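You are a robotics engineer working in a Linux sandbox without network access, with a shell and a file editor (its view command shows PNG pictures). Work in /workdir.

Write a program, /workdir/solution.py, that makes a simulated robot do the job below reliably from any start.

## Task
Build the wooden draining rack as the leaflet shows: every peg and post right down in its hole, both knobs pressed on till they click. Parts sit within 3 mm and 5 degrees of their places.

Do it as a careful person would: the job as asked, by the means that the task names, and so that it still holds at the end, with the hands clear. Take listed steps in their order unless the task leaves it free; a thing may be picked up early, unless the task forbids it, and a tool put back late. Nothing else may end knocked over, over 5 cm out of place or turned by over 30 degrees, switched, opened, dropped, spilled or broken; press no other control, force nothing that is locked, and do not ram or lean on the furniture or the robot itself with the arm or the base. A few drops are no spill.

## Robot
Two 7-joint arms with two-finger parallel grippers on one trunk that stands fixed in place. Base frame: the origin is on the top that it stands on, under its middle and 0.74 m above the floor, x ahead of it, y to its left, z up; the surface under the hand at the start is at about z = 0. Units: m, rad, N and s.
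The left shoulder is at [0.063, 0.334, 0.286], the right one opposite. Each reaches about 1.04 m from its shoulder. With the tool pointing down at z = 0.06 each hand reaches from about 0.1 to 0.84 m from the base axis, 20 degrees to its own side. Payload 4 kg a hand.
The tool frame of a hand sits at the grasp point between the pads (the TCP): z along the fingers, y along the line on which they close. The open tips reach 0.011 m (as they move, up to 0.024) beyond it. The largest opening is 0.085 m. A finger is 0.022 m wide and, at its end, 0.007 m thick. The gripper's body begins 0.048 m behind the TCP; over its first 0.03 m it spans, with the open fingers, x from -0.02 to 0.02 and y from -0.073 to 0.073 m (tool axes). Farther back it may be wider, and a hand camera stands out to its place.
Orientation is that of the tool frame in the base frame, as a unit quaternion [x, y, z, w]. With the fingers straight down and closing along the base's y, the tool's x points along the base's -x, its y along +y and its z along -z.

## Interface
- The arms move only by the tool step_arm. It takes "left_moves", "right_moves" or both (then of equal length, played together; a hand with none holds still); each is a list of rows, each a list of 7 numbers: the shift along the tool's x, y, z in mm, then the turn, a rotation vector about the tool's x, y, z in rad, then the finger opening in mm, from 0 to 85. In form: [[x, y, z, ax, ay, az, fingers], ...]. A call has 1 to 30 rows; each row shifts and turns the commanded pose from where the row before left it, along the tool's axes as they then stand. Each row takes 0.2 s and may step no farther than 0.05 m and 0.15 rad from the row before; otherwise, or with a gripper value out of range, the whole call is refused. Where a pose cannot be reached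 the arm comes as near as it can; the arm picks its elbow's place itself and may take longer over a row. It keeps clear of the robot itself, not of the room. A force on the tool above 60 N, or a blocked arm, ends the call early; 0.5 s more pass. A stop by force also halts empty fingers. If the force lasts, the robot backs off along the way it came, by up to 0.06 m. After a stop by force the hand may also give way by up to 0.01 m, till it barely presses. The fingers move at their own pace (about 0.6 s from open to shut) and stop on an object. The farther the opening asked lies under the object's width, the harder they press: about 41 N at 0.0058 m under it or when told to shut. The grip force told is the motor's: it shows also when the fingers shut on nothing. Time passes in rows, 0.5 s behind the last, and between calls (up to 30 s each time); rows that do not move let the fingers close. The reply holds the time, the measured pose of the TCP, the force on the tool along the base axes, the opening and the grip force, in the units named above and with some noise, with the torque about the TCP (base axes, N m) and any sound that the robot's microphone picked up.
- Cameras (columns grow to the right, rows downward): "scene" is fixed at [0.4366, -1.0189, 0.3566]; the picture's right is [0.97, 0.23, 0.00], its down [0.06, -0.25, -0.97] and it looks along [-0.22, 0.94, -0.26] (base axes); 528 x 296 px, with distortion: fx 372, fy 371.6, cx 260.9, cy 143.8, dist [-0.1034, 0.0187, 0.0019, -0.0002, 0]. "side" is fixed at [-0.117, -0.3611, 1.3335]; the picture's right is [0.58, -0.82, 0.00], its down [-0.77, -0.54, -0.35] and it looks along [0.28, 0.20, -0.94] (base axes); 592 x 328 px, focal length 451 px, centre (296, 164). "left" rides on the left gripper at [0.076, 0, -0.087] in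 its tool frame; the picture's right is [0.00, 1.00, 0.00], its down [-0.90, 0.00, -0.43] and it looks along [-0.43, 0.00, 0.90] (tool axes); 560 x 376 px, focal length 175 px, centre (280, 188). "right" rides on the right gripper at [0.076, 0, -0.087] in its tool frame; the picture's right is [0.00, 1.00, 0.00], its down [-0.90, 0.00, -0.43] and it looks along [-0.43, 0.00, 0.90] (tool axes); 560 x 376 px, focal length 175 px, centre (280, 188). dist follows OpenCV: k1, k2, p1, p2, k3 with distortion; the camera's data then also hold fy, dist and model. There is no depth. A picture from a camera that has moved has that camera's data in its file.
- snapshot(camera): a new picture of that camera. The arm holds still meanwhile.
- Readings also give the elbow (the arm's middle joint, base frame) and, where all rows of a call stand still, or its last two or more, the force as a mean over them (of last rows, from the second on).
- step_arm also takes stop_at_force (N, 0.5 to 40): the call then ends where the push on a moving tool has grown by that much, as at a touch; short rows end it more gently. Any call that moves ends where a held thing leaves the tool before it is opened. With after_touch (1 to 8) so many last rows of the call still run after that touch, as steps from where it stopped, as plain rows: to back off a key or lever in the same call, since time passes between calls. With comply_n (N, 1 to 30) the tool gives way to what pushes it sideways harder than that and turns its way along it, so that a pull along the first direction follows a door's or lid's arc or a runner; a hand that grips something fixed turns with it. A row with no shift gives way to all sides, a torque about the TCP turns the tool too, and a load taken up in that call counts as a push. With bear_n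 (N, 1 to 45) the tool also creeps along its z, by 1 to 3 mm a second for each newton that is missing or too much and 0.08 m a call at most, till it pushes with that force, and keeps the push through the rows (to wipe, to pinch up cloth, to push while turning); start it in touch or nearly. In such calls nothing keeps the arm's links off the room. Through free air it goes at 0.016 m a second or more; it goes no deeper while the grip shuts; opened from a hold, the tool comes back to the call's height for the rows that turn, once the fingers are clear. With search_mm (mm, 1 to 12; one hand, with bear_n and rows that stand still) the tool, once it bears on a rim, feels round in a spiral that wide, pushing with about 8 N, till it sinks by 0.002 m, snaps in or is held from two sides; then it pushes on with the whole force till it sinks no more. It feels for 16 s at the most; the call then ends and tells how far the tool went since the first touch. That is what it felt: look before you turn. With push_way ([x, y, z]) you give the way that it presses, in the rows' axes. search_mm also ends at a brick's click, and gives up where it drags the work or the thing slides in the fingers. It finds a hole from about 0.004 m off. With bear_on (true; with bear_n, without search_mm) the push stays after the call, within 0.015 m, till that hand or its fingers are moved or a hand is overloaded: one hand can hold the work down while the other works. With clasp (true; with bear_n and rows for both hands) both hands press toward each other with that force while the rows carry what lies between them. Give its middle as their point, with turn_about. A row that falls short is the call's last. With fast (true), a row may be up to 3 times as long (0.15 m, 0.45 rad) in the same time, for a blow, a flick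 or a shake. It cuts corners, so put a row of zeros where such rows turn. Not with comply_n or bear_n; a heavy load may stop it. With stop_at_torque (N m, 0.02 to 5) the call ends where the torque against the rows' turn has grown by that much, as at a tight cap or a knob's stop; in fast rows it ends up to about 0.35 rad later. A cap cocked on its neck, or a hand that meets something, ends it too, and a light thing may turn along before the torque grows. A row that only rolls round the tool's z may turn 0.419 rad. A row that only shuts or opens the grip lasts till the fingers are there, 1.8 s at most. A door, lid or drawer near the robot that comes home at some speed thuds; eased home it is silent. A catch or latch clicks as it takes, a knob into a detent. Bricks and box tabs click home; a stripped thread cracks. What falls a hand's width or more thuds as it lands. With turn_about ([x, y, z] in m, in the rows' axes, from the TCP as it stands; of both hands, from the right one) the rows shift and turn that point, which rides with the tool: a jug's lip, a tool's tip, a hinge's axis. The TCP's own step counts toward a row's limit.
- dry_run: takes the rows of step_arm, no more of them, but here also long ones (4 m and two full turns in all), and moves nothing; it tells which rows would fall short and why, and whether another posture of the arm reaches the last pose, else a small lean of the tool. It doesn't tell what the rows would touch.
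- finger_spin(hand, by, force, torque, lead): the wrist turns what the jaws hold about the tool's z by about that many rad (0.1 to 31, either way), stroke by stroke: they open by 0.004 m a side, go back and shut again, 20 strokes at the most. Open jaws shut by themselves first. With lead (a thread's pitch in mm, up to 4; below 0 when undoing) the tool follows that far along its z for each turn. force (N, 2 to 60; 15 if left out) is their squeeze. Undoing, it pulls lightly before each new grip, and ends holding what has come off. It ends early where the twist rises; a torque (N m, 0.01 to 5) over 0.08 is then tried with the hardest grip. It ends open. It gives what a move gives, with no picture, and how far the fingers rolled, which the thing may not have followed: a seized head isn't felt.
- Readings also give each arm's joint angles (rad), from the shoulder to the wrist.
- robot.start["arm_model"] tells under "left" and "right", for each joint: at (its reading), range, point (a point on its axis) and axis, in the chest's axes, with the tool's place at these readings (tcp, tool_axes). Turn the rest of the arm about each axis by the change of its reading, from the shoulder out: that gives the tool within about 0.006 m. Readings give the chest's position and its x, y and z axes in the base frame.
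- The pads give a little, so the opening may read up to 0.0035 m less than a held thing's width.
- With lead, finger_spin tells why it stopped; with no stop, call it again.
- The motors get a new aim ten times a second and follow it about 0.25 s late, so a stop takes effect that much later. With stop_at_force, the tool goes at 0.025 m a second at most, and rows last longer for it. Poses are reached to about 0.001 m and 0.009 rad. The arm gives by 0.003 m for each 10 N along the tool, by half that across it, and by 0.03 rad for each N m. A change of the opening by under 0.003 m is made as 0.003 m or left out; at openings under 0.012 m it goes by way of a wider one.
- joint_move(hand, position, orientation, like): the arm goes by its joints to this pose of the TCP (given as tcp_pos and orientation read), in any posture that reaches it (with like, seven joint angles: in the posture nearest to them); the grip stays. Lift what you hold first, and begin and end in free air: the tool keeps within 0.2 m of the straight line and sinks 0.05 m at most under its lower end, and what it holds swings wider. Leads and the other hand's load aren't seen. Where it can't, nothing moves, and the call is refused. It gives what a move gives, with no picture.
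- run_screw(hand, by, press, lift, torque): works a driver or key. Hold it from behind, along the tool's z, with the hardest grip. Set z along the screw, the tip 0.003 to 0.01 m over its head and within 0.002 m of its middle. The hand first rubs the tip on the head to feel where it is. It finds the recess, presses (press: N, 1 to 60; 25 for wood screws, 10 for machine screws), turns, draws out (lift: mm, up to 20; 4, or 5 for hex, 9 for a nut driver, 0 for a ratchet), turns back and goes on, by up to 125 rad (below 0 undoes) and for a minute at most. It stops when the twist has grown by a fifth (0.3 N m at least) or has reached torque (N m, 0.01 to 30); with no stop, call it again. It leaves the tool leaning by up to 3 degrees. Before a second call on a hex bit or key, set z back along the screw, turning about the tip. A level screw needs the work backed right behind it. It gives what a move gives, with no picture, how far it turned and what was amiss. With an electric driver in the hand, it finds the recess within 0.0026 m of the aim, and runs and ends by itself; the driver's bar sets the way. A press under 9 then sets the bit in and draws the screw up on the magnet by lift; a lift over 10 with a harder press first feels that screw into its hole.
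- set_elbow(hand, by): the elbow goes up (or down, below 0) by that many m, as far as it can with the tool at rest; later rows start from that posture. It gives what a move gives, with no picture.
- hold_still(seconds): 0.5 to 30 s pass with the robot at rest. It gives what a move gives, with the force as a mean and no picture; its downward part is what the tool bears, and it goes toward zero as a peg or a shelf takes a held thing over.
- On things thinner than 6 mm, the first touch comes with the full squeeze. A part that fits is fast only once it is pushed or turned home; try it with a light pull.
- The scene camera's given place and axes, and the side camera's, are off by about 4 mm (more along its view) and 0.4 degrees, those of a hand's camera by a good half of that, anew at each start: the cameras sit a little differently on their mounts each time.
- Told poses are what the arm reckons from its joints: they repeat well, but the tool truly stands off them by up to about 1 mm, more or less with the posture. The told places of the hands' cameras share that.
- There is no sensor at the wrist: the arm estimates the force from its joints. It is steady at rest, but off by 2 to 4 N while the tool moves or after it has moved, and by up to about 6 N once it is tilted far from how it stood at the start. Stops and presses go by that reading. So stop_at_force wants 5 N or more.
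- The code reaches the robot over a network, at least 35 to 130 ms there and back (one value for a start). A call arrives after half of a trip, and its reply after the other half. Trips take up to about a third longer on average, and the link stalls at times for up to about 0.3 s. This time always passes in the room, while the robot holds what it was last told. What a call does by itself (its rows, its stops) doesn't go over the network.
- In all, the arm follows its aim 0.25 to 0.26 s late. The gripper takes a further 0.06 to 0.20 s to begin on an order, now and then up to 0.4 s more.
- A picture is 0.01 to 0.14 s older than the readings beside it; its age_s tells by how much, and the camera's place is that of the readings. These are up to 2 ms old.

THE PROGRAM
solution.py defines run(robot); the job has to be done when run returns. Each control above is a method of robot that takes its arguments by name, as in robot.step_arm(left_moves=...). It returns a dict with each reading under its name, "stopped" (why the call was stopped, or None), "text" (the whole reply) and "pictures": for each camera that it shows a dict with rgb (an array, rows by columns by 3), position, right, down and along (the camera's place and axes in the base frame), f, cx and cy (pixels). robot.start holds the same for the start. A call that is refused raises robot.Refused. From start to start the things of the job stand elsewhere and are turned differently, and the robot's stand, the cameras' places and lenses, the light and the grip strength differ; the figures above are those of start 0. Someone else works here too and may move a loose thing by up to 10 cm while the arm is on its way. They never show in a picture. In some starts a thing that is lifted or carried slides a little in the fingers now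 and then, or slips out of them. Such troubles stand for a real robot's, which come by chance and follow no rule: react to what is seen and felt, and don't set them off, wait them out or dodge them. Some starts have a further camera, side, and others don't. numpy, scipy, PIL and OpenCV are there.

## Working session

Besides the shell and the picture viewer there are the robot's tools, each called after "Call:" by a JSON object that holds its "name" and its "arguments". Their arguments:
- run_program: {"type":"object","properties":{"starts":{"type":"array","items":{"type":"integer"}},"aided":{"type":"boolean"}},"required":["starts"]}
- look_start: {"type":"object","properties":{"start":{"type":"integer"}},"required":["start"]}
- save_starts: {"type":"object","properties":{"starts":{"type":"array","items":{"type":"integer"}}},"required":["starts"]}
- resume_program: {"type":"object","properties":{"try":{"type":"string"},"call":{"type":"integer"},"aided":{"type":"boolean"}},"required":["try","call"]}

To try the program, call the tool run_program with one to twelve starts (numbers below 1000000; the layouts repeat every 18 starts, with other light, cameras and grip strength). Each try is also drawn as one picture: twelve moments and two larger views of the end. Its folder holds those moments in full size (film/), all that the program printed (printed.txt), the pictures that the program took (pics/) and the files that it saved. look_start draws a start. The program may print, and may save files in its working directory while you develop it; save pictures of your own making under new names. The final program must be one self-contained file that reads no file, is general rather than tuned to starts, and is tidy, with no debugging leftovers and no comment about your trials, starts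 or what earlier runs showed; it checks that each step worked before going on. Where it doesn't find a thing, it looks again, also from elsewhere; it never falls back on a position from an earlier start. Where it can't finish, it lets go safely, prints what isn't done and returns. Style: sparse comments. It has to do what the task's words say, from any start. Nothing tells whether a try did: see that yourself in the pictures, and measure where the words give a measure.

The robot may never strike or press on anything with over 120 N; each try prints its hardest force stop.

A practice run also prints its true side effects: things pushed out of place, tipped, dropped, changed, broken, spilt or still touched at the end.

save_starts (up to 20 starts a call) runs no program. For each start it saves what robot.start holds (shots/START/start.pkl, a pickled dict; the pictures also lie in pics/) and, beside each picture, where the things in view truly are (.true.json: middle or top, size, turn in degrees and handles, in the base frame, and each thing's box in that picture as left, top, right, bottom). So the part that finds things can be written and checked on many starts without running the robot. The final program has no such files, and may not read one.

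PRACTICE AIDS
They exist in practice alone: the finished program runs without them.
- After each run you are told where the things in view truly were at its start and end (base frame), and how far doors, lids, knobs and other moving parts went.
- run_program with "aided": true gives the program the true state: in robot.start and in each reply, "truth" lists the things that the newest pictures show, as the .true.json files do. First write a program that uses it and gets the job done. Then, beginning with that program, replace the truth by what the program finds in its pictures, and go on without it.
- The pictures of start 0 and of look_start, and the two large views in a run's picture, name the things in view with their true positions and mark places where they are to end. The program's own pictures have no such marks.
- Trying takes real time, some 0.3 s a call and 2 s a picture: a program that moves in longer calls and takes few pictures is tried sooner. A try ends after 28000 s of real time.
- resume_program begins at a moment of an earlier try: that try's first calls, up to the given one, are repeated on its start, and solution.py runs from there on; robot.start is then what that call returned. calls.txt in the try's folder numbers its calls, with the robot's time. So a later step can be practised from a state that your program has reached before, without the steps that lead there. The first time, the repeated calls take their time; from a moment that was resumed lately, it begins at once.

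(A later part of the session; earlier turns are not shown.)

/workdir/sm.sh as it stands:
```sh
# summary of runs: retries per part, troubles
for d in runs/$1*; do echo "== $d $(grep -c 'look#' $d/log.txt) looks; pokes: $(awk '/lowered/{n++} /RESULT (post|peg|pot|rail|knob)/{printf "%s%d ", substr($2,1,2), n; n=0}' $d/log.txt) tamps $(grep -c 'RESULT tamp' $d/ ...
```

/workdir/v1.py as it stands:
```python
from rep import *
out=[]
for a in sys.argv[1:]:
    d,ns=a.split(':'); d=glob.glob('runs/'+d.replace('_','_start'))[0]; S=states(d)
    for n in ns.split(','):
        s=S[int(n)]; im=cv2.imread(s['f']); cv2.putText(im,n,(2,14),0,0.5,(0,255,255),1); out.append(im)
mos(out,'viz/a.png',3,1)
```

```bash
cd /workdir; sh sm.sh 031; f=runs/031_start547/log.txt; grep -B14 -A6 "TROUBLE the right arm fell" $f | cut -c1-300; echo; grep -B16 -A30 "TROUBLE the pot" $f | grep -v "dry " | cut -c1-200
```

```text
== runs/031_start441 100 looks; pokes: po1 po1 ra1 kn1 kn1 pe1 pe1 pe1 pe1 pe1 pe1 pe1 pe1 po1  tamps 1 swings 1 maxcost 49.748 
== runs/031_start449 98 looks; pokes: po1 po1 ra1 kn1 kn1 pe1 pe1 pe1 pe1 pe1 pe1 pe1 pe1 po1  tamps 0 swings 1 maxcost 44.770 
== runs/031_start529 117 looks; pokes: po1 po1 ra1 kn1 kn1 pe1 pe1 pe1 pe1 pe1 pe1 pe1 pe1 po1  tamps 0 swings 1 maxcost 55.667 the rail is not where it was;
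== runs/031_start534 98 looks; pokes: po1 po1 ra1 kn1 kn1 pe1 pe1 pe1 pe1 pe1 pe1 pe1 pe1 po1  tamps 0 swings 0 maxcost 44.733 
== runs/031_start539 101 looks; pokes: po1 po1 ra1 kn1 kn1 pe1 pe1 pe1 pe1 pe1 pe1 pe1 pe1 po1  tamps 0 swings 0 maxcost 44.080 
== runs/031_start547 150 looks; pokes: po1 po2 ra1 kn1 kn1 pe1 pe1 pe1 pe1 pe1 pe1 pe1 pe1 po1  tamps 1 swings 0 maxcost 55.840 the right arm fell short;the knob is not where it was;the pot is not between the fingers;
== runs/031_start552 98 looks; pokes: po1 po1 ra1 kn1 kn1 pe1 pe1 pe1 pe1 pe1 pe1 pe1 pe1 po1  tamps 0 swings 0 maxcost 44.270 
== runs/031_start557 150 looks; pokes: po1 po1 ra1 kn1 kn1 pe2 pe1 pe1 pe1 pe1 pe1 pe1 pe1 po1  tamps 0 swings 0 maxcost 43.980 the rail is not where it was;the pot slipped out of the fingers;
      r t162 3 [4.8 -132.4 130.4] 2.827 0.306 F1,-2,20 e674/19 g16.0 foot [6.5 -133.7 9.1] {'bear_n': 20}  
RESULT post [-0.363 0.620 -0.896]
      r t164 2 [4.9 -132.5 130.5] 2.827 0.306 F1,-0,0 e674/19 g30.5    
      r t165 3 [5.1 -132.7 213.6] 2.828 0.306 F1,0,3 e703/3 g30.5    
    look#20 r
   sight base [-0.090 -0.477 -2.427] 0.901
plan post 0.120 right 0.034 [0.341 0.006 0.130 2.075 0.000] [0.261 -0.101 0.132 0.852 0.000]
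   dry right 18 every row is in reach
   dry right 22 every row is in reach
      r t168 17 [21.9 -96.7 500.8] 2.737 0.266 F0,0,1 e707/-1 g34.4    (right hand out of reach, approached as far as the arm can: row 10 (row 10: joint 6 at its end (1 is at the shoulder); short by 0.008 m and 0.017 rad))
   dry right 11 right hand would fall short: row 1 (row 1: joint 6 at its end (1 is at the shoulder); short by 0.01 m and 0.017 rad; another posture of the arm reaches the last pose)
   dry right 14 right hand would fall short: row 1, 2, 3, 4, 5, 6 (row 1: joint 6 at its end (1 is at the shoulder); short by 0.03 m and 0.017 rad; another posture of the arm reaches the last pose)
   dry right 15 right hand would fall short: row 1, 2, 3, 4 (row 1: joint 6 at its end (1 is at the shoulder); short by 0.027 m and 0.035 rad; another posture of the arm reaches the last pose)
   dry right 14 right hand would fall short: row 1, 2, 3, 4, 5, 6, 7, 8, 9, 10 (row 1: joint 6 at its end (1 is at the shoulder); short by 0.03 m and 0.017 rad; another posture of the arm reaches the last pose)
TROUBLE the right arm fell short
   dry right 14 every row is in reach
      r t172 16 [238.7 -170.3 439.1] 1.408 0.215 F1,2,0 e706/0 g34.4    
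      r t176 16 [299.8 -420.9 440.3] -0.000 0.148 F1,0,1 e706/0 g34.4    
      r t179 3 [300.3 -419.8 360.0] 0.002 0.150 F1,1,1 e706/0 g34.4  {'stop_a': 12}  
    look#21 r
   dry right 5 every row is in reach

    look#122 r
   sight base [-0.082 -0.244 0.981] 0.892
plan pot 2.515 right 0.073 [0.290 -0.407 0.079 1.171 0.450] [0.230 -0.179 0.089 -0.667 0.450]
      r t967 12 [290.2 -407.0 218.6] 1.170 0.452 F1,0,2 e576/128 g73.1    
   elbow right 0.702
    look#123 r
   sight pot [1.844 0.313 -0.000] 0.627
      r t974 2 [289.5 -407.0 142.2] 1.168 0.452 F1,1,0 e685/3 g73.1  {'stop_a': 12}  
    look#124 r
   sight pot [-0.366 -0.538 0.000] 0.613
      r t975 1 [291.4 -407.4 142.4] 1.168 0.452 F1,1,-0 e685/3 g73.1    
      r t978 2 [291.9 -406.3 78.5] 1.167 0.452 F1,1,0 e653/4 g73.1  {'stop_a': 8}  
      r t979 2 [291.8 -406.3 78.3] 1.168 0.452 F1,1,0 e653/4 g0.0    
      r t981 2 [291.8 -406.3 78.3] 1.168 0.452 F1,1,0 e653/4 g73.6    
TROUBLE the pot is not between the fingers
      r t984 11 [351.0 -324.0 360.9] 1.041 0.119 F1,0,1 e707/-1 g73.6    
      r t986 11 [300.0 -420.2 358.8] -0.007 0.142 F0,1,0 e706/0 g73.6    
    look#125 r
      r t989 11 [298.3 -149.3 358.7] 0.003 0.156 F1,1,0 e705/0 g73.6    
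    look#126 r
      r t993 14 [299.5 -20.8 361.7] 1.578 -0.000 F0,1,1 e690/9 g73.6    
    look#127 r
      r t996 14 [328.7 -219.8 360.0] 2.897 0.003 F1,2,2 e705/1 g73.6    
    look#128 r
      r t1001 19 [350.0 -440.7 401.9] 0.959 0.007 F0,1,2 e707/-0 g73.6    
      r t1005 19 [180.2 -639.9 400.8] -1.195 -0.002 F2,-1,1 e706/0 g73.6    
      l t1009 17 [300.6 419.8 400.6] -0.000 0.154 F1,0,1 e661/45 g0.0    
      l t1012 2 [299.5 420.6 359.8] -0.000 0.156 F0,-2,1 e656/50 g0.0  {'stop_a': 12}  
    look#129 l
      l t1014 11 [300.4 149.5 360.6] -0.000 0.144 F2,-0,0 e700/6 g0.0    
    look#130 l
      l t1019 14 [299.0 21.3 360.7] -1.568 -0.011 F2,0,0 e650/50 g0.0    
    look#131 l
      l t1022 14 [330.0 219.8 361.0] -2.901 -0.003 F1,-1,2 e594/112 g0.0    
   elbow left 0.702
    look#132 l
```

```bash
cd /workdir; f=runs/031_start547/log.txt; grep -A140 "look#132" $f | grep -v "dry \|      [lr] t" | cut -c1-200 | head -60; grep -n "pot" $f | cut -c1-160 | head -20; python3 v1.py 031_547:123,124,125,136,137,138
```

```text
    look#132 l
   stayed base [0.0 1.3 4.1] 0.770
   stayed holder [1.084 1.369 -2.577] 0.988
   stayed pot [-4.9 -5.8 0.0] 0.180
   find pot 0.309 [0.278 -0.467 -0.000] 0.769
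    look#133 l
    look#134 l
    look#135 l
   stayed base [0.4 1.7 -11.5] 0.983
   shows post [-0.007 0.049 -0.000]
   shows post [0.000 0.077 -0.000]
   shows rail [0.044 0.236 0.016]
   shows knob [0.000 -0.001 0.016]
   shows knob [0.001 0.099 0.000]
   shows peg [0.028 0.111 0.130]
   shows peg [0.068 0.027 0.017]
   shows peg [0.049 0.083 0.079]
   shows peg [0.068 0.098 0.070]
   shows peg [0.092 0.103 0.105]
   shows peg [0.079 0.091 -0.033]
   shows peg [0.071 0.095 0.014]
   shows peg [0.050 0.122 0.059]
    look#136 r
    look#137 r
    look#138 r
   hunt pot 3 ((0.409 [0.279 -0.465 0.048] [0.000 0.000]) (0.001 [0.286 -0.033 0.057] [-0.000 0.000]) (-0.130 [0.480 -0.260 0.068] [1.016 2.303]))
    look#139 r
    look#140 r
    look#141 r
   hunt pot 6 ((0.412 [0.279 -0.465 0.048] [0.000 0.000]))
plan pot 4.437 right 0.073 [0.280 -0.463 0.078 0.948 0.600] [0.231 -0.177 0.088 -0.761 0.600]
    look#142 r
   sight pot [0.866 -0.793 0.000] 0.712
    look#143 r
   sight pot [-0.076 1.289 0.000] 0.731
    look#144 r
   sight base [-0.5 -3.0 4.7] 0.814
    look#145 r
   sight base [-0.032 -0.026 0.216] 0.848
   gauge [-0.294 -2.592 0.000] 0.785
    look#146 r
   gauge [0.276 -0.250 0.000] 0.938
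   lowered (0 0) [-0.080 0.610 -0.004]
RESULT pot [-0.099 0.406 -0.204]
    look#147 r
   sight base [-0.248 -0.098 0.791] 0.761
    look#148 r
    look#149 r
    look#150 r
   stayed base [-0.138 0.778 -1.058] 0.933
   shows post [0.001 -0.004 0.000]
   shows post [0.094 0.037 -0.001]
   shows rail [0.161 -0.000 0.006]
   shows knob [-0.000 0.000 0.000]
   shows knob [0.082 0.013 0.000]
   shows peg [0.002 -0.002 0.000]
   shows peg [0.000 0.001 -0.003]
   shows peg [-0.000 0.002 0.065]
   shows peg [0.039 0.002 0.076]
   shows peg [0.165 0.085 0.000]
54:   find pot 0.303 [0.287 -0.407 -0.000] 0.994
88:   stayed pot [1.887 -0.953 0.000] 0.993
177:   stayed pot [0.583 -1.047 -0.000] 0.984
360:   stayed pot [-0.268 0.154 -0.000] 0.933
777:plan pot 2.515 right 0.073 [0.290 -0.407 0.079 1.171 0.450] [0.230 -0.179 0.089 -0.667 0.450]
783:   sight pot [1.844 0.313 -0.000] 0.627
786:   sight pot [-0.366 -0.538 0.000] 0.613
791:TROUBLE the pot is not between the fingers
824:   stayed pot [-4.9 -5.8 0.0] 0.180
825:   find pot 0.309 [0.278 -0.467 -0.000] 0.769
864:   hunt pot 3 ((0.409 [0.279 -0.465 0.048] [0.000 0.000]) (0.001 [0.286 -0.033 0.057] [-0.000 0.000]) (-0.130 [0.480 -0.260 0.068] [1.016 2.303]))
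875:   hunt pot 6 ((0.412 [0.279 -0.465 0.048] [0.000 0.000]))
876:plan pot 4.437 right 0.073 [0.280 -0.463 0.078 0.948 0.600] [0.231 -0.177 0.088 -0.761 0.600]
882:   sight pot [0.866 -0.793 0.000] 0.712
885:   sight pot [-0.076 1.289 0.000] 0.731
906:RESULT pot [-0.099 0.406 -0.204]
934:   shows pot [0.709 0.594 0.390]
```

View /workdir/viz/a.png

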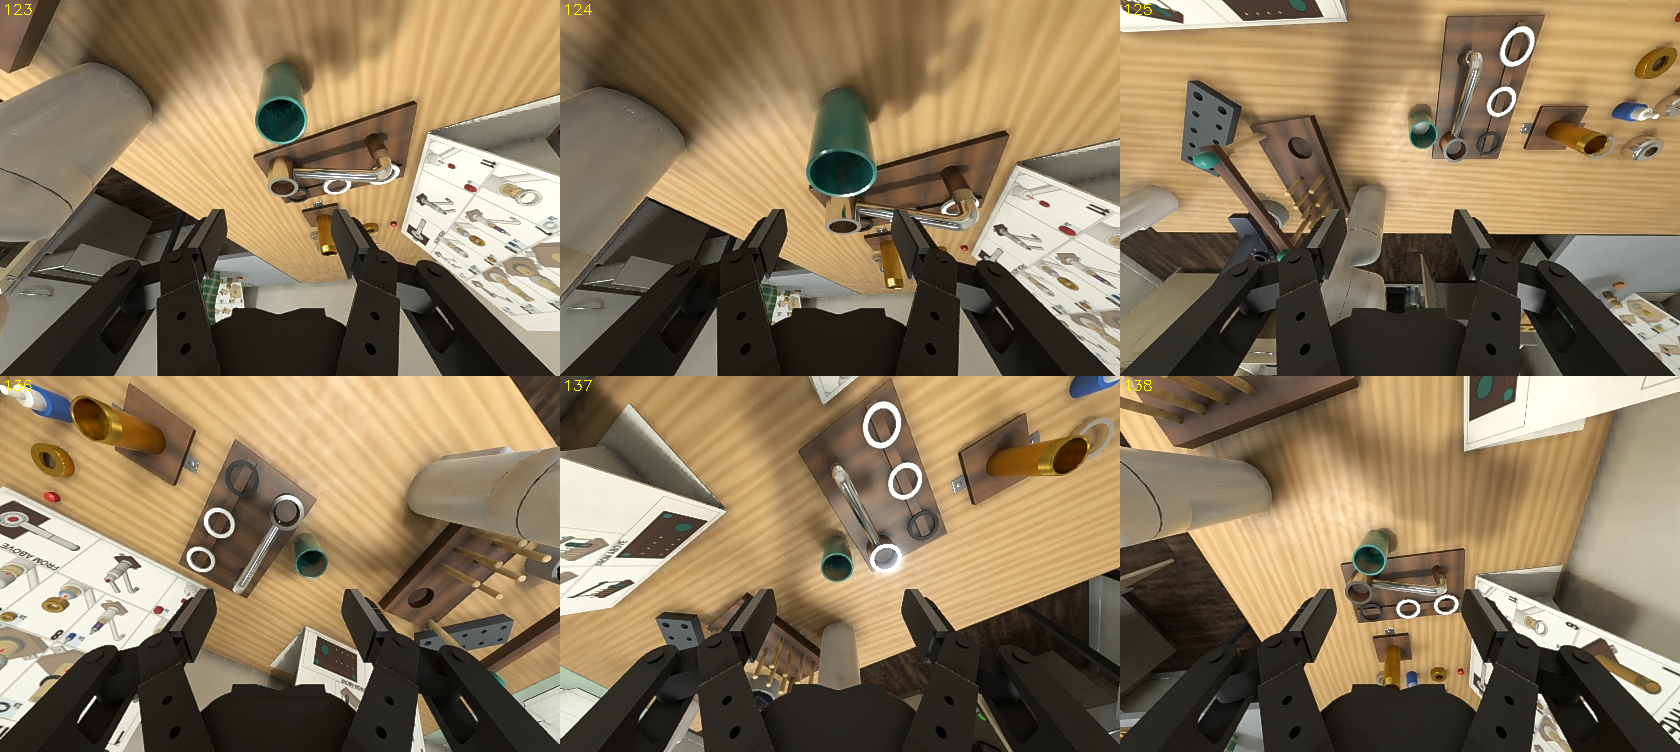

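Call:
{"name": "run_program", "arguments": {"starts": [1001,1002,1003,1004,1006,1007,1008,1009,1010,1011,1012,1014]}}

```text
start 1001: the program ran to its end; ended at 666 s after 455 calls; force stops 0; side effects: none; picture: runs/032_start1001/film.png
truly, at the start (base frame, m): rack base middle [0.274, 0.01, 0.015], turned -53.0 degrees; plate peg middle [0.274, 0.295, 0.056], turned -113.0 degrees; plate peg middle [0.292, 0.336, 0.056], turned -113.0 degrees; plate peg middle [0.316, 0.277, 0.056], turned -113.0 degrees; plate peg middle [0.333, 0.319, 0.056], turned -113.0 degrees; plate peg middle [0.357, 0.26, 0.056], turned -113.0 degrees; plate peg middle [0.375, 0.301, 0.056], turned -113.0 degrees; plate peg middle [0.399, 0.242, 0.056], turned -113.0 degrees; plate peg middle [0.416, 0.284, 0.056], turned -113.0 degrees; rail post middle [0.44, 0.225, 0.089], turned -113.0 degrees; rail post middle [0.458, 0.267, 0.089], turned -113.0 degrees; cloth rail middle [0.467, -0.122, 0.007], turned -92.0 degrees; cutlery pot middle [0.298, -0.301, 0.048], turned -13.0 degrees; rail knob middle [0.292, -0.204, 0.013], turned -59.0 degrees; rail knob middle [0.08, -0.166, 0.013], turned 91.0 degrees; rack leaflet middle [0.617, 0.017, 0.133], turned -86.0 degrees
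truly, at the end (base frame, m): rack base middle [0.274, 0.009, 0.015], turned -53.0 degrees; plate peg middle [0.216, 0.009, 0.058], turned -116.0 degrees; plate peg middle [0.241, -0.022, 0.058], turned 171.0 degrees; plate peg middle [0.168, 0.073, 0.058], turned -157.0 degrees; plate peg middle [0.192, 0.041, 0.058], turned -177.0 degrees; plate peg middle [0.262, 0.044, 0.058], turned 155.0 degrees; plate peg middle [0.286, 0.013, 0.058], turned 112.0 degrees; plate peg middle [0.214, 0.108, 0.058], turned 177.0 degrees; plate peg middle [0.238, 0.076, 0.058], turned 119.0 degrees; rail post middle [0.238, 0.143, 0.091], turned -52.0 degrees; rail post middle [0.393, -0.061, 0.091], turned -153.0 degrees; cloth rail middle [0.316, 0.04, 0.152], turned -53.0 degrees; cutlery pot middle [0.31, -0.07, 0.058], turned 172.0 degrees; rail knob middle [0.238, 0.143, 0.172], turned -90.0 degrees; rail knob middle [0.393, -0.061, 0.172], turned 3.0 degrees; plinth ring middle [0.273, -0.765, 0.007], turned -90.0 degrees
truly, parts that move: white pizza box lid flap turns from 90 (shut) to 0 (open) degrees: 0 at the start, 0 to 0 on the way, 0 at the end

start 1002: the program ran to its end; ended at 699 s after 469 calls; force stops 0; side effects: none; picture: runs/032_start1002/film.png
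truly, at the start (base frame, m): rack base middle [0.246, 0.111, 0.015], turned 87.0 degrees; plate peg middle [0.179, 0.361, 0.056], turned -95.0 degrees; plate peg middle [0.183, 0.406, 0.056], turned -95.0 degrees; plate peg middle [0.224, 0.357, 0.056], turned -95.0 degrees; plate peg middle [0.228, 0.402, 0.056], turned -95.0 degrees; plate peg middle [0.269, 0.354, 0.056], turned -95.0 degrees; plate peg middle [0.273, 0.398, 0.056], turned -95.0 degrees; plate peg middle [0.314, 0.35, 0.056], turned -95.0 degrees; plate peg middle [0.318, 0.395, 0.056], turned -95.0 degrees; rail post middle [0.359, 0.346, 0.089], turned -95.0 degrees; rail post middle [0.363, 0.391, 0.089], turned -95.0 degrees; cloth rail middle [0.388, 0.155, 0.007], turned -91.0 degrees; cutlery pot middle [0.113, -0.102, 0.048], turned 137.0 degrees; rail knob middle [0.36, -0.135, 0.013], turned 40.0 degrees; rail knob middle [0.268, -0.204, 0.013], turned -104.0 degrees; rack leaflet middle [0.591, 0.18, 0.133], turned -91.0 degrees
truly, at the end (base frame, m): rack base middle [0.246, 0.111, 0.015], turned 87.0 degrees; plate peg middle [0.291, 0.074, 0.058], turned -54.0 degrees; plate peg middle [0.293, 0.114, 0.058], turned -72.0 degrees; plate peg middle [0.287, -0.006, 0.058], turned -121.0 degrees; plate peg middle [0.289, 0.034, 0.058], turned -44.0 degrees; plate peg middle [0.233, 0.077, 0.058], turned -59.0 degrees; plate peg middle [0.234, 0.116, 0.058], turned -101.0 degrees; plate peg middle [0.229, -0.004, 0.058], turned -48.0 degrees; plate peg middle [0.231, 0.036, 0.058], turned -106.0 degrees; rail post middle [0.188, -0.015, 0.091], turned -60.0 degrees; rail post middle [0.2, 0.241, 0.091], turned 92.0 degrees; cloth rail middle [0.193, 0.113, 0.152], turned -93.0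 degrees; cutlery pot middle [0.271, 0.194, 0.058], turned 151.0 degrees; rail knob middle [0.2, 0.241, 0.172], turned 68.0 degrees; rail knob middle [0.188, -0.015, 0.172], turned -135.0 degrees; plinth ring middle [0.273, -0.665, 0.007], turned -90.0 degrees

start 1003: the program ran to its end; ended at 995 s after 618 calls; force stops 0; side effects: none; picture: runs/032_start1003/film.png
truly, at the start (base frame, m): rack base middle [0.243, -0.004, 0.015], turned -34.0 degrees; plate peg middle [0.252, 0.208, 0.056], turned -86.0 degrees; plate peg middle [0.249, 0.253, 0.056], turned -86.0 degrees; plate peg middle [0.297, 0.212, 0.056], turned -86.0 degrees; plate peg middle [0.294, 0.256, 0.056], turned -86.0 degrees; plate peg middle [0.342, 0.215, 0.056], turned -86.0 degrees; plate peg middle [0.339, 0.26, 0.056], turned -86.0 degrees; plate peg middle [0.387, 0.218, 0.056], turned -86.0 degrees; plate peg middle [0.384, 0.263, 0.056], turned -86.0 degrees; rail post middle [0.432, 0.221, 0.089], turned -86.0 degrees; rail post middle [0.429, 0.266, 0.089], turned -86.0 degrees; cloth rail middle [0.487, -0.079, 0.007], turned -87.0 degrees; cutlery pot middle [0.339, -0.262, 0.048], turned 14.0 degrees; rail knob middle [0.326, -0.181, 0.013], turned -158.0 degrees; rail knob middle [0.207, -0.226, 0.013], turned -71.0 degrees; rack leaflet middle [0.624, 0.079, 0.133], turned -90.0 degrees
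truly, at the end (base frame, m): rack base middle [0.243, -0.004, 0.015], turned -34.0 degrees; plate peg middle [0.188, -0.022, 0.058], turned -75.0 degrees; plate peg middle [0.221, -0.045, 0.058], turned -115.0 degrees; plate peg middle [0.122, 0.023, 0.058], turned -138.0 degrees; plate peg middle [0.155, 0.0, 0.058], turned -153.0 degrees; plate peg middle [0.221, 0.025, 0.058], turned 178.0 degrees; plate peg middle [0.254, 0.003, 0.058], turned 153.0 degrees; plate peg middle [0.155, 0.07, 0.058], turned -148.0 degrees; plate peg middle [0.188, 0.048, 0.058], turned 147.0 degrees; rail post middle [0.167, 0.111, 0.091], turned -48.0 degrees; rail post middle [0.379, -0.033, 0.091], turned -126.0 degrees; cloth rail middle [0.272, 0.038, 0.152], turned -34.0 degrees; cutlery pot middle [0.302, -0.067, 0.058], turned -144.0 degrees; rail knob middle [0.166, 0.111, 0.172], turned 71.0 degrees; rail knob middle [0.379, -0.034, 0.172], turned 20.0 degrees; plinth ring middle [0.273, -0.765, 0.007], turned -90.0 degrees
truly, parts that move: white pizza box lid flap turns from 90 (shut) to 0 (open) degrees: 0 at the start, 0 to 0 on the way, 0 at the end

start 1004: the program ran to its end; ended at 764 s after 491 calls; force stops 0; side effects: none; picture: runs/032_start1004/film.png
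truly, at the start (base frame, m): rack base middle [0.286, -0.037, 0.015], turned -93.0 degrees; plate peg middle [0.243, 0.197, 0.056], turned -102.0 degrees; plate peg middle [0.252, 0.241, 0.056], turned -102.0 degrees; plate peg middle [0.287, 0.187, 0.056], turned -102.0 degrees; plate peg middle [0.296, 0.231, 0.056], turned -102.0 degrees; plate peg middle [0.33, 0.177, 0.056], turned -102.0 degrees; plate peg middle [0.34, 0.221, 0.056], turned -102.0 degrees; plate peg middle [0.374, 0.168, 0.056], turned -102.0 degrees; plate peg middle [0.384, 0.212, 0.056], turned -102.0 degrees; rail post middle [0.418, 0.158, 0.089], turned -102.0 degrees; rail post middle [0.428, 0.202, 0.089], turned -102.0 degrees; cloth rail middle [0.42, -0.204, 0.007], turned 91.0 degrees; cutlery pot middle [0.316, -0.259, 0.048], turned -125.0 degrees; rail knob middle [0.19, -0.223, 0.013], turned 82.0 degrees; rail knob middle [0.152, -0.292, 0.013], turned 177.0 degrees; rack leaflet middle [0.581, -0.032, 0.133], turned -91.0 degrees
truly, at the end (base frame, m): rack base middle [0.286, -0.037, 0.015], turned -93.0 degrees; plate peg middle [0.241, 0.0, 0.058], turned -140.0 degrees; plate peg middle [0.239, -0.04, 0.058], turned 161.0 degrees; plate peg middle [0.246, 0.08, 0.058], turned -28.0 degrees; plate peg middle [0.243, 0.04, 0.058], turned 166.0 degrees; plate peg middle [0.299, -0.003, 0.058], turned 119.0 degrees; plate peg middle [0.297, -0.043, 0.058], turned 92.0 degrees; plate peg middle [0.303, 0.077, 0.058], turned 157.0 degrees; plate peg middle [0.301, 0.037, 0.058], turned 125.0 degrees; rail post middle [0.344, 0.088, 0.091], turned -105.0 degrees; rail post middle [0.332, -0.168, 0.091], turned -179.0 degrees; cloth rail middle [0.338, -0.041, 0.152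], turned 87.0 degrees; cutlery pot middle [0.261, -0.122, 0.058], turned -40.0 degrees; rail knob middle [0.332, -0.168, 0.172], turned 67.0 degrees; rail knob middle [0.344, 0.088, 0.172], turned 19.0 degrees; base seal middle [0.238, -0.53, 0.023], turned -90.0 degrees

start 1006: the program ran to its end; ended at 674 s after 463 calls; force stops 0; side effects: none; picture: runs/032_start1006/film.png
truly, at the start (base frame, m): rack base middle [0.281, 0.034, 0.015], turned -88.0 degrees; plate peg middle [0.183, 0.237, 0.056], turned -72.0 degrees; plate peg middle [0.169, 0.28, 0.056], turned -72.0 degrees; plate peg middle [0.226, 0.251, 0.056], turned -72.0 degrees; plate peg middle [0.211, 0.294, 0.056], turned -72.0 degrees; plate peg middle [0.268, 0.266, 0.056], turned -72.0 degrees; plate peg middle [0.254, 0.308, 0.056], turned -72.0 degrees; plate peg middle [0.311, 0.28, 0.056], turned -72.0 degrees; plate peg middle [0.297, 0.322, 0.056], turned -72.0 degrees; rail post middle [0.354, 0.294, 0.089], turned -72.0 degrees; rail post middle [0.339, 0.337, 0.089], turned -72.0 degrees; cloth rail middle [0.419, 0.02, 0.007], turned 97.0 degrees; cutlery pot middle [0.322, -0.233, 0.048], turned -157.0 degrees; rail knob middle [0.137, -0.053, 0.013], turned 86.0 degrees; rail knob middle [0.214, -0.347, 0.013], turned 116.0 degrees; rack leaflet middle [0.604, 0.045, 0.133], turned -96.0 degrees
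truly, at the end (base frame, m): rack base middle [0.281, 0.034, 0.015], turned -88.0 degrees; plate peg middle [0.233, 0.067, 0.058], turned -131.0 degrees; plate peg middle [0.236, 0.027, 0.058], turned -164.0 degrees; plate peg middle [0.23, 0.147, 0.058], turned 151.0 degrees; plate peg middle [0.232, 0.107, 0.058], turned 174.0 degrees; plate peg middle [0.291, 0.069, 0.058], turned 130.0 degrees; plate peg middle [0.293, 0.029, 0.058], turned 116.0 degrees; plate peg middle [0.288, 0.149, 0.058], turned 158.0 degrees; plate peg middle [0.29, 0.109, 0.058], turned 92.0 degrees; rail post middle [0.327, 0.164, 0.091], turned -27.0 degrees; rail post middle [0.338, -0.092, 0.091], turned -131.0 degrees; cloth rail middle [0.334, 0.036, 0.152], turned 92.0 degrees; cutlery pot middle [0.264, -0.054, 0.058], turned -143.0 degrees; rail knob middle [0.327, 0.164, 0.172], turned 120.0 degrees; rail knob middle [0.338, -0.093, 0.172], turned 127.0 degrees; plinth ring middle [0.273, -0.765, 0.007], turned -90.0 degrees
truly, parts that move: white pizza box lid flap turns from 90 (shut) to 0 (open) degrees: 0 at the start, 0 to 0 on the way, 0 at the end; white pizza box right lid wing turns from 90 (shut) to 0 (open) degrees: 0 at the start, 0 to 0 on the way, 0 at the end

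start 1007: the program ran to its end; ended at 831 s after 548 calls; force stops 0; side effects: none; picture: runs/032_start1007/film.png
truly, at the start (base frame, m): rack base middle [0.238, 0.025, 0.015], turned 122.0 degrees; plate peg middle [0.18, 0.233, 0.056], turned -90.0 degrees; plate peg middle [0.18, 0.278, 0.056], turned -90.0 degrees; plate peg middle [0.225, 0.232, 0.056], turned -90.0 degrees; plate peg middle [0.225, 0.277, 0.056], turned -90.0 degrees; plate peg middle [0.27, 0.232, 0.056], turned -90.0 degrees; plate peg middle [0.27, 0.277, 0.056], turned -90.0 degrees; plate peg middle [0.315, 0.232, 0.056], turned -90.0 degrees; plate peg middle [0.315, 0.277, 0.056], turned -90.0 degrees; rail post middle [0.36, 0.231, 0.089], turned -90.0 degrees; rail post middle [0.36, 0.276, 0.089], turned -90.0 degrees; cloth rail middle [0.422, 0.03, 0.007], turned 86.0 degrees; cutlery pot middle [0.448, -0.301, 0.048], turned 78.0 degrees; rail knob middle [0.355, -0.21, 0.013], turned -92.0 degrees; rail knob middle [0.265, -0.18, 0.013], turned -175.0 degrees; rack leaflet middle [0.605, 0.02, 0.133], turned -88.0 degrees
truly, at the end (base frame, m): rack base middle [0.238, 0.025, 0.015], turned 122.0 degrees; plate peg middle [0.295, 0.019, 0.058], turned 17.0 degrees; plate peg middle [0.274, 0.053, 0.058], turned -23.0 degrees; plate peg middle [0.337, -0.049, 0.058], turned -68.0 degrees; plate peg middle [0.316, -0.014, 0.058], turned 18.0 degrees; plate peg middle [0.246, -0.011, 0.058], turned -28.0 degrees; plate peg middle [0.225, 0.023, 0.058], turned -57.0 degrees; plate peg middle [0.288, -0.079, 0.058], turned -17.0 degrees; plate peg middle [0.267, -0.045, 0.058], turned -53.0 degrees; rail post middle [0.26, -0.111, 0.091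], turned -65.0 degrees; rail post middle [0.126, 0.107, 0.091], turned -153.0 degrees; cloth rail middle [0.194, -0.002, 0.152], turned 122.0 degrees; cutlery pot middle [0.21, 0.108, 0.058], turned 34.0 degrees; rail knob middle [0.261, -0.111, 0.172], turned -62.0 degrees; rail knob middle [0.126, 0.107, 0.172], turned 106.0 degrees; plinth ring middle [0.273, -0.765, 0.007], turned -90.0 degrees
truly, parts that move: white pizza box lid flap turns from 90 (shut) to 0 (open) degrees: 0 at the start, 0 to 0 on the way, 0 at the end
Looking again: the rail slipped out of the fingers

start 1008: the program ran to its end; ended at 723 s after 477 calls; force stops 0; side effects: none; picture: runs/032_start1008/film.png
truly, at the start (base frame, m): rack base middle [0.276, -0.2, 0.015], turned -68.0 degrees; plate peg middle [0.143, 0.075, 0.056], turned -106.0 degrees; plate peg middle [0.155, 0.118, 0.056], turned -106.0 degrees; plate peg middle [0.186, 0.062, 0.056], turned -106.0 degrees; plate peg middle [0.198, 0.106, 0.056], turned -106.0 degrees; plate peg middle [0.23, 0.05, 0.056], turned -106.0 degrees; plate peg middle [0.242, 0.094, 0.056], turned -106.0 degrees; plate peg middle [0.273, 0.038, 0.056], turned -106.0 degrees; plate peg middle [0.285, 0.082, 0.056], turned -106.0 degrees; rail post middle [0.316, 0.026, 0.089], turned -106.0 degrees; rail post middle [0.328, 0.07, 0.089], turned -106.0 degrees; cloth rail middle [0.446, -0.182, 0.007], turned 85.0 degrees; cutlery pot middle [0.342, -0.429, 0.048], turned -92.0 degrees; rail knob middle [0.132, -0.431, 0.013], turned -11.0 degrees; rail knob middle [0.13, -0.506, 0.013], turned -84.0 degrees; rack leaflet middle [0.588, -0.193, 0.133], turned -91.0 degrees
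truly, at the end (base frame, m): rack base middle [0.276, -0.2, 0.015], turned -68.0 degrees; plate peg middle [0.22, -0.185, 0.058], turned -23.0 degrees; plate peg middle [0.235, -0.222, 0.058], turned -78.0 degrees; plate peg middle [0.19, -0.111, 0.058], turned 148.0 degrees; plate peg middle [0.206, -0.148, 0.058], turned -139.0 degrees; plate peg middle [0.274, -0.163, 0.058], turned 138.0 degrees; plate peg middle [0.289, -0.2, 0.058], turned 122.0 degrees; plate peg middle [0.244, -0.089, 0.058], turned 117.0 degrees; plate peg middle [0.259, -0.126, 0.058], turned 121.0 degrees; rail post middle [0.276, -0.062, 0.091], turned -106.0 degrees; rail post middle [0.373, -0.299, 0.091], turned -93.0 degrees; cloth rail middle [0.325, -0.181, 0.152], turned 112.0 degrees; cutlery pot middle [0.29, -0.285, 0.058], turned 160.0 degrees; rail knob middle [0.373, -0.299, 0.172], turned -64.0 degrees; rail knob middle [0.276, -0.062, 0.172], turned 67.0 degrees; swivel spout middle [0.362, -0.59, 0.057], turned -180.0 degrees
truly, parts that move: white pizza box lid flap turns from 90 (shut) to 0 (open) degrees: 0 at the start, 0 to 0 on the way, 0 at the end

start 1009: the program ran to its end; ended at 729 s after 478 calls; force stops 0; side effects: none; picture: runs/032_start1009/film.png
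truly, at the start (base frame, m): rack base middle [0.323, -0.09, 0.015], turned -90.0 degrees; plate peg middle [0.233, 0.148, 0.056], turned -69.0 degrees; plate peg middle [0.217, 0.19, 0.056], turned -69.0 degrees; plate peg middle [0.276, 0.164, 0.056], turned -69.0 degrees; plate peg middle [0.259, 0.206, 0.056], turned -69.0 degrees; plate peg middle [0.318, 0.18, 0.056], turned -69.0 degrees; plate peg middle [0.301, 0.222, 0.056], turned -69.0 degrees; plate peg middle [0.36, 0.196, 0.056], turned -69.0 degrees; plate peg middle [0.343, 0.238, 0.056], turned -69.0 degrees; rail post middle [0.402, 0.212, 0.089], turned -69.0 degrees; rail post middle [0.386, 0.254, 0.089], turned -69.0 degrees; cloth rail middle [0.127, -0.064, 0.007], turned -99.0 degrees; cutlery pot middle [0.407, -0.29, 0.048], turned -175.0 degrees; rail knob middle [0.215, -0.272, 0.013], turned 31.0 degrees; rail knob middle [0.207, -0.395, 0.013], turned 158.0 degrees; rack leaflet middle [0.599, -0.066, 0.133], turned -89.0 degrees
truly, at the end (base frame, m): rack base middle [0.323, -0.09, 0.015], turned -90.0 degrees; plate peg middle [0.277, -0.055, 0.058], turned -108.0 degrees; plate peg middle [0.277, -0.095, 0.058], turned -142.0 degrees; plate peg middle [0.277, 0.025, 0.058], turned 177.0 degrees; plate peg middle [0.277, -0.015, 0.058], turned 162.0 degrees; plate peg middle [0.335, -0.055, 0.058], turned 129.0 degrees; plate peg middle [0.335, -0.095, 0.058], turned 92.0 degrees; plate peg middle [0.335, 0.025, 0.058], turned 141.0 degrees; plate peg middle [0.335, -0.015, 0.058], turned 93.0 degrees; rail post middle [0.375, 0.038, 0.091], turned 59.0 degrees; rail post middle [0.375, -0.218, 0.091], turned 103.0 degrees; cloth rail middle [0.376, -0.09, 0.152], turned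 -90.0 degrees; cutlery pot middle [0.303, -0.174, 0.058], turned 4.0 degrees; rail knob middle [0.375, -0.218, 0.172], turned 64.0 degrees; rail knob middle [0.375, 0.038, 0.172], turned -33.0 degrees; base seal middle [0.288, -0.58, 0.023], turned -90.0 degrees
truly, parts that move: white pizza box lid flap turns from 90 (shut) to 0 (open) degrees: 0 at the start, 0 to 0 on the way, 0 at the end

start 1010: the program ran to its end; ended at 763 s after 496 calls; force stops 0; side effects: none; picture: runs/032_start1010/film.png
truly, at the start (base frame, m): rack base middle [0.3, 0.028, 0.015], turned -97.0 degrees; plate peg middle [0.171, 0.271, 0.056], turned -101.0 degrees; plate peg middle [0.179, 0.315, 0.056], turned -101.0 degrees; plate peg middle [0.215, 0.263, 0.056], turned -101.0 degrees; plate peg middle [0.223, 0.307, 0.056], turned -101.0 degrees; plate peg middle [0.259, 0.254, 0.056], turned -101.0 degrees; plate peg middle [0.268, 0.298, 0.056], turned -101.0 degrees; plate peg middle [0.303, 0.245, 0.056], turned -101.0 degrees; plate peg middle [0.312, 0.29, 0.056], turned -101.0 degrees; rail post middle [0.347, 0.237, 0.089], turned -101.0 degrees; rail post middle [0.356, 0.281, 0.089], turned -101.0 degrees; cloth rail middle [0.425, -0.033, 0.007], turned -91.0 degrees; cutlery pot middle [0.391, -0.286, 0.048], turned 116.0 degrees; rail knob middle [0.178, -0.15, 0.013], turned -140.0 degrees; rail knob middle [0.278, -0.219, 0.013], turned 14.0 degrees; rack leaflet middle [0.624, 0.032, 0.133], turned -90.0 degrees
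truly, at the end (base frame, m): rack base middle [0.301, 0.028, 0.015], turned -97.0 degrees; plate peg middle [0.259, 0.068, 0.058], turned -147.0 degrees; plate peg middle [0.254, 0.029, 0.058], turned 149.0 degrees; plate peg middle [0.268, 0.148, 0.058], turned 148.0 degrees; plate peg middle [0.263, 0.108, 0.058], turned 139.0 degrees; plate peg middle [0.316, 0.062, 0.058], turned 119.0 degrees; plate peg middle [0.312, 0.022, 0.058], turned 90.0 degrees; plate peg middle [0.326, 0.142, 0.058], turned 168.0 degrees; plate peg middle [0.321, 0.101, 0.058], turned 83.0 degrees; rail post middle [0.367, 0.15, 0.091], turned -16.0 degrees; rail post middle [0.337, -0.105, 0.091], turned -150.0 degrees; cloth rail middle [0.353, 0.022, 0.152], turned -97.0 degrees; cutlery pot middle [0.271, -0.053, 0.058], turned 179.0 degrees; rail knob middle [0.367, 0.15, 0.172], turned -31.0 degrees; rail knob middle [0.337, -0.105, 0.172], turned 50.0 degrees; white pizza box lid flap middle [0.308, 0.715, 0.002], turned to 0.0 degrees (shut 90.0, open 0.0)
truly, parts that move: white pizza box lid flap turns from 90 (shut) to 0 (open) degrees: 0 at the start, 0 to 0 on the way, 0 at the end

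start 1011: the program ran to its end; ended at 978 s after 624 calls; force stops 0; side effects: none; picture: runs/032_start1011/film.png
truly, at the start (base frame, m): rack base middle [0.302, -0.07, 0.015], turned -89.0 degrees; plate peg middle [0.181, 0.231, 0.056], turned -92.0 degrees; plate peg middle [0.183, 0.276, 0.056], turned -92.0 degrees; plate peg middle [0.226, 0.229, 0.056], turned -92.0 degrees; plate peg middle [0.228, 0.274, 0.056], turned -92.0 degrees; plate peg middle [0.271, 0.228, 0.056], turned -92.0 degrees; plate peg middle [0.273, 0.273, 0.056], turned -92.0 degrees; plate peg middle [0.316, 0.226, 0.056], turned -92.0 degrees; plate peg middle [0.318, 0.271, 0.056], turned -92.0 degrees; rail post middle [0.361, 0.225, 0.089], turned -92.0 degrees; rail post middle [0.363, 0.27, 0.089], turned -92.0 degrees; cloth rail middle [0.431, -0.219, 0.007], turned -82.0 degrees; cutlery pot middle [0.35, -0.318, 0.048], turned 175.0 degrees; rail knob middle [0.271, -0.316, 0.013], turned 96.0 degrees; rail knob middle [0.258, -0.358, 0.013], turned 0.0 degrees; rack leaflet middle [0.587, -0.04, 0.133], turned -90.0 degrees
truly, at the end (base frame, m): rack base middle [0.302, -0.07, 0.015], turned -89.0 degrees; plate peg middle [0.255, -0.036, 0.058], turned -166.0 degrees; plate peg middle [0.256, -0.076, 0.058], turned -168.0 degrees; plate peg middle [0.253, 0.044, 0.058], turned -175.0 degrees; plate peg middle [0.254, 0.004, 0.058], turned 164.0 degrees; plate peg middle [0.313, -0.034, 0.058], turned 129.0 degrees; plate peg middle [0.314, -0.074, 0.058], turned 93.0 degrees; plate peg middle [0.311, 0.046, 0.058], turned 132.0 degrees; plate peg middle [0.312, 0.006, 0.058], turned 98.0 degrees; rail post middle [0.35, 0.06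, 0.091], turned -95.0 degrees; rail post middle [0.357, -0.196, 0.091], turned -140.0 degrees; cloth rail middle [0.354, -0.068, 0.152], turned -89.0 degrees; cutlery pot middle [0.285, -0.155, 0.058], turned -73.0 degrees; rail knob middle [0.35, 0.06, 0.172], turned 119.0 degrees; rail knob middle [0.357, -0.197, 0.172], turned 60.0 degrees; base seal middle [0.238, -0.53, 0.023], turned -90.0 degrees
truly, parts that move: white pizza box lid flap turns from 90 (shut) to 0 (open) degrees: 0 at the start, 0 to 0 on the way, 0 at the end
Looking again: the base is not where it was
Looking again: the pot is not where it was

start 1012: the program ran to its end; ended at 740 s after 472 calls; force stops 0; side effects: none; picture: runs/032_start1012/film.png
truly, at the start (base frame, m): rack base middle [0.238, -0.025, 0.015], turned -78.0 degrees; plate peg middle [0.143, 0.183, 0.056], turned -78.0 degrees; plate peg middle [0.133, 0.227, 0.056], turned -78.0 degrees; plate peg middle [0.187, 0.192, 0.056], turned -78.0 degrees; plate peg middle [0.177, 0.236, 0.056], turned -78.0 degrees; plate peg middle [0.231, 0.202, 0.056], turned -78.0 degrees; plate peg middle [0.221, 0.246, 0.056], turned -78.0 degrees; plate peg middle [0.275, 0.211, 0.056], turned -78.0 degrees; plate peg middle [0.265, 0.255, 0.056], turned -78.0 degrees; rail post middle [0.319, 0.221, 0.089], turned -78.0 degrees; rail post middle [0.309, 0.265, 0.089], turned -78.0 degrees; cloth rail middle [0.428, -0.094, 0.007], turned 84.0 degrees; cutlery pot middle [0.326, -0.272, 0.048], turned 132.0 degrees; rail knob middle [0.156, -0.224, 0.013], turned -62.0 degrees; rail knob middle [0.254, -0.308, 0.013], turned 55.0 degrees; rack leaflet middle [0.587, -0.04, 0.133], turned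 -90.0 degrees
truly, at the end (base frame, m): rack base middle [0.238, -0.025, 0.015], turned -78.0 degrees; plate peg middle [0.185, 0.0, 0.058], turned -109.0 degrees; plate peg middle [0.194, -0.039, 0.058], turned -92.0 degrees; plate peg middle [0.169, 0.078, 0.058], turned 171.0 degrees; plate peg middle [0.177, 0.039, 0.058], turned 178.0 degrees; plate peg middle [0.242, 0.012, 0.058], turned 152.0 degrees; plate peg middle [0.251, -0.027, 0.058], turned 128.0 degrees; plate peg middle [0.225, 0.09, 0.058], turned 122.0 degrees; plate peg middle [0.234, 0.051, 0.058], turned 141.0 degrees; rail post middle [0.262, 0.111, 0.091], turned 63.0 degrees; rail post middle [0.316, -0.139, 0.091], turned -123.0 degrees; cloth rail middle [0.289, -0.015, 0.152], turned 102.0 degrees; cutlery pot middle [0.236, -0.112, 0.058], turned -161.0 degrees; rail knob middle [0.316, -0.139, 0.172], turned -141.0 degrees; rail knob middle [0.262, 0.111, 0.172], turned -120.0 degrees; base seal middle [0.238, -0.53, 0.023], turned -90.0 degrees
truly, parts that move: white pizza box lid flap turns from 90 (shut) to 0 (open) degrees: 0 at the start, 0 to 0 on the way, 0 at the end

start 1014: the program ran to its end; ended at 656 s after 480 calls; force stops 0; side effects: none; picture: runs/032_start1014/film.png
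truly, at the start (base frame, m): rack base middle [0.244, -0.076, 0.015], turned -156.0 degrees; plate peg middle [0.265, 0.197, 0.056], turned -117.0 degrees; plate peg middle [0.286, 0.237, 0.056], turned -117.0 degrees; plate peg middle [0.305, 0.176, 0.056], turned -117.0 degrees; plate peg middle [0.326, 0.216, 0.056], turned -117.0 degrees; plate peg middle [0.345, 0.156, 0.056], turned -117.0 degrees; plate peg middle [0.366, 0.196, 0.056], turned -117.0 degrees; plate peg middle [0.385, 0.135, 0.056], turned -117.0 degrees; plate peg middle [0.406, 0.175, 0.056], turned -117.0 degrees; rail post middle [0.425, 0.115, 0.089], turned -117.0 degrees; rail post middle [0.446, 0.155, 0.089], turned -117.0 degrees; cloth rail middle [0.489, -0.081, 0.007], turned 92.0 degrees; cutlery pot middle [0.339, -0.273, 0.048], turned -109.0 degrees; rail knob middle [0.261, -0.361, 0.013], turned -137.0 degrees; rail knob middle [0.197, -0.401, 0.013], turned -143.0 degrees; rack leaflet middle [0.627, -0.119, 0.133], turned -89.0 degrees
truly, at the end (base frame, m): rack base middle [0.244, -0.076, 0.015], turned -156.0 degrees; plate peg middle [0.257, -0.02, 0.058], turned 4.0 degrees; plate peg middle [0.22, -0.036, 0.058], turned 76.0 degrees; plate peg middle [0.329, 0.013, 0.058], turned 9.0 degrees; plate peg middle [0.293, -0.003, 0.058], turned 68.0 degrees; plate peg middle [0.281, -0.073, 0.058], turned 62.0 degrees; plate peg middle [0.244, -0.089, 0.058], turned -6.0 degrees; plate peg middle [0.353, -0.04, 0.058], turned 61.0 degrees; plate peg middle [0.317, -0.056, 0.058], turned 24.0 degrees; rail post middle [0.382, -0.071, 0.091], turned -116.0 degrees; rail post middle [0.148, -0.176, 0.091], turned 130.0 degrees; cloth rail middle [0.266, -0.123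, 0.152], turned 25.0 degrees; cutlery pot middle [0.157, -0.093, 0.058], turned -33.0 degrees; rail knob middle [0.149, -0.176, 0.172], turned -36.0 degrees; rail knob middle [0.381, -0.071, 0.172], turned 50.0 degrees; base seal middle [0.288, -0.58, 0.023], turned -90.0 degrees
truly, parts that move: white pizza box right lid wing turns from 90 (shut) to 0 (open) degrees: 0 at the start, 0 to 0 on the way, 0 at the end; white pizza box lid flap turns from 90 (shut) to 0 (open) degrees: 0 at the start, 0 to 0 on the way, 0 at the end
```

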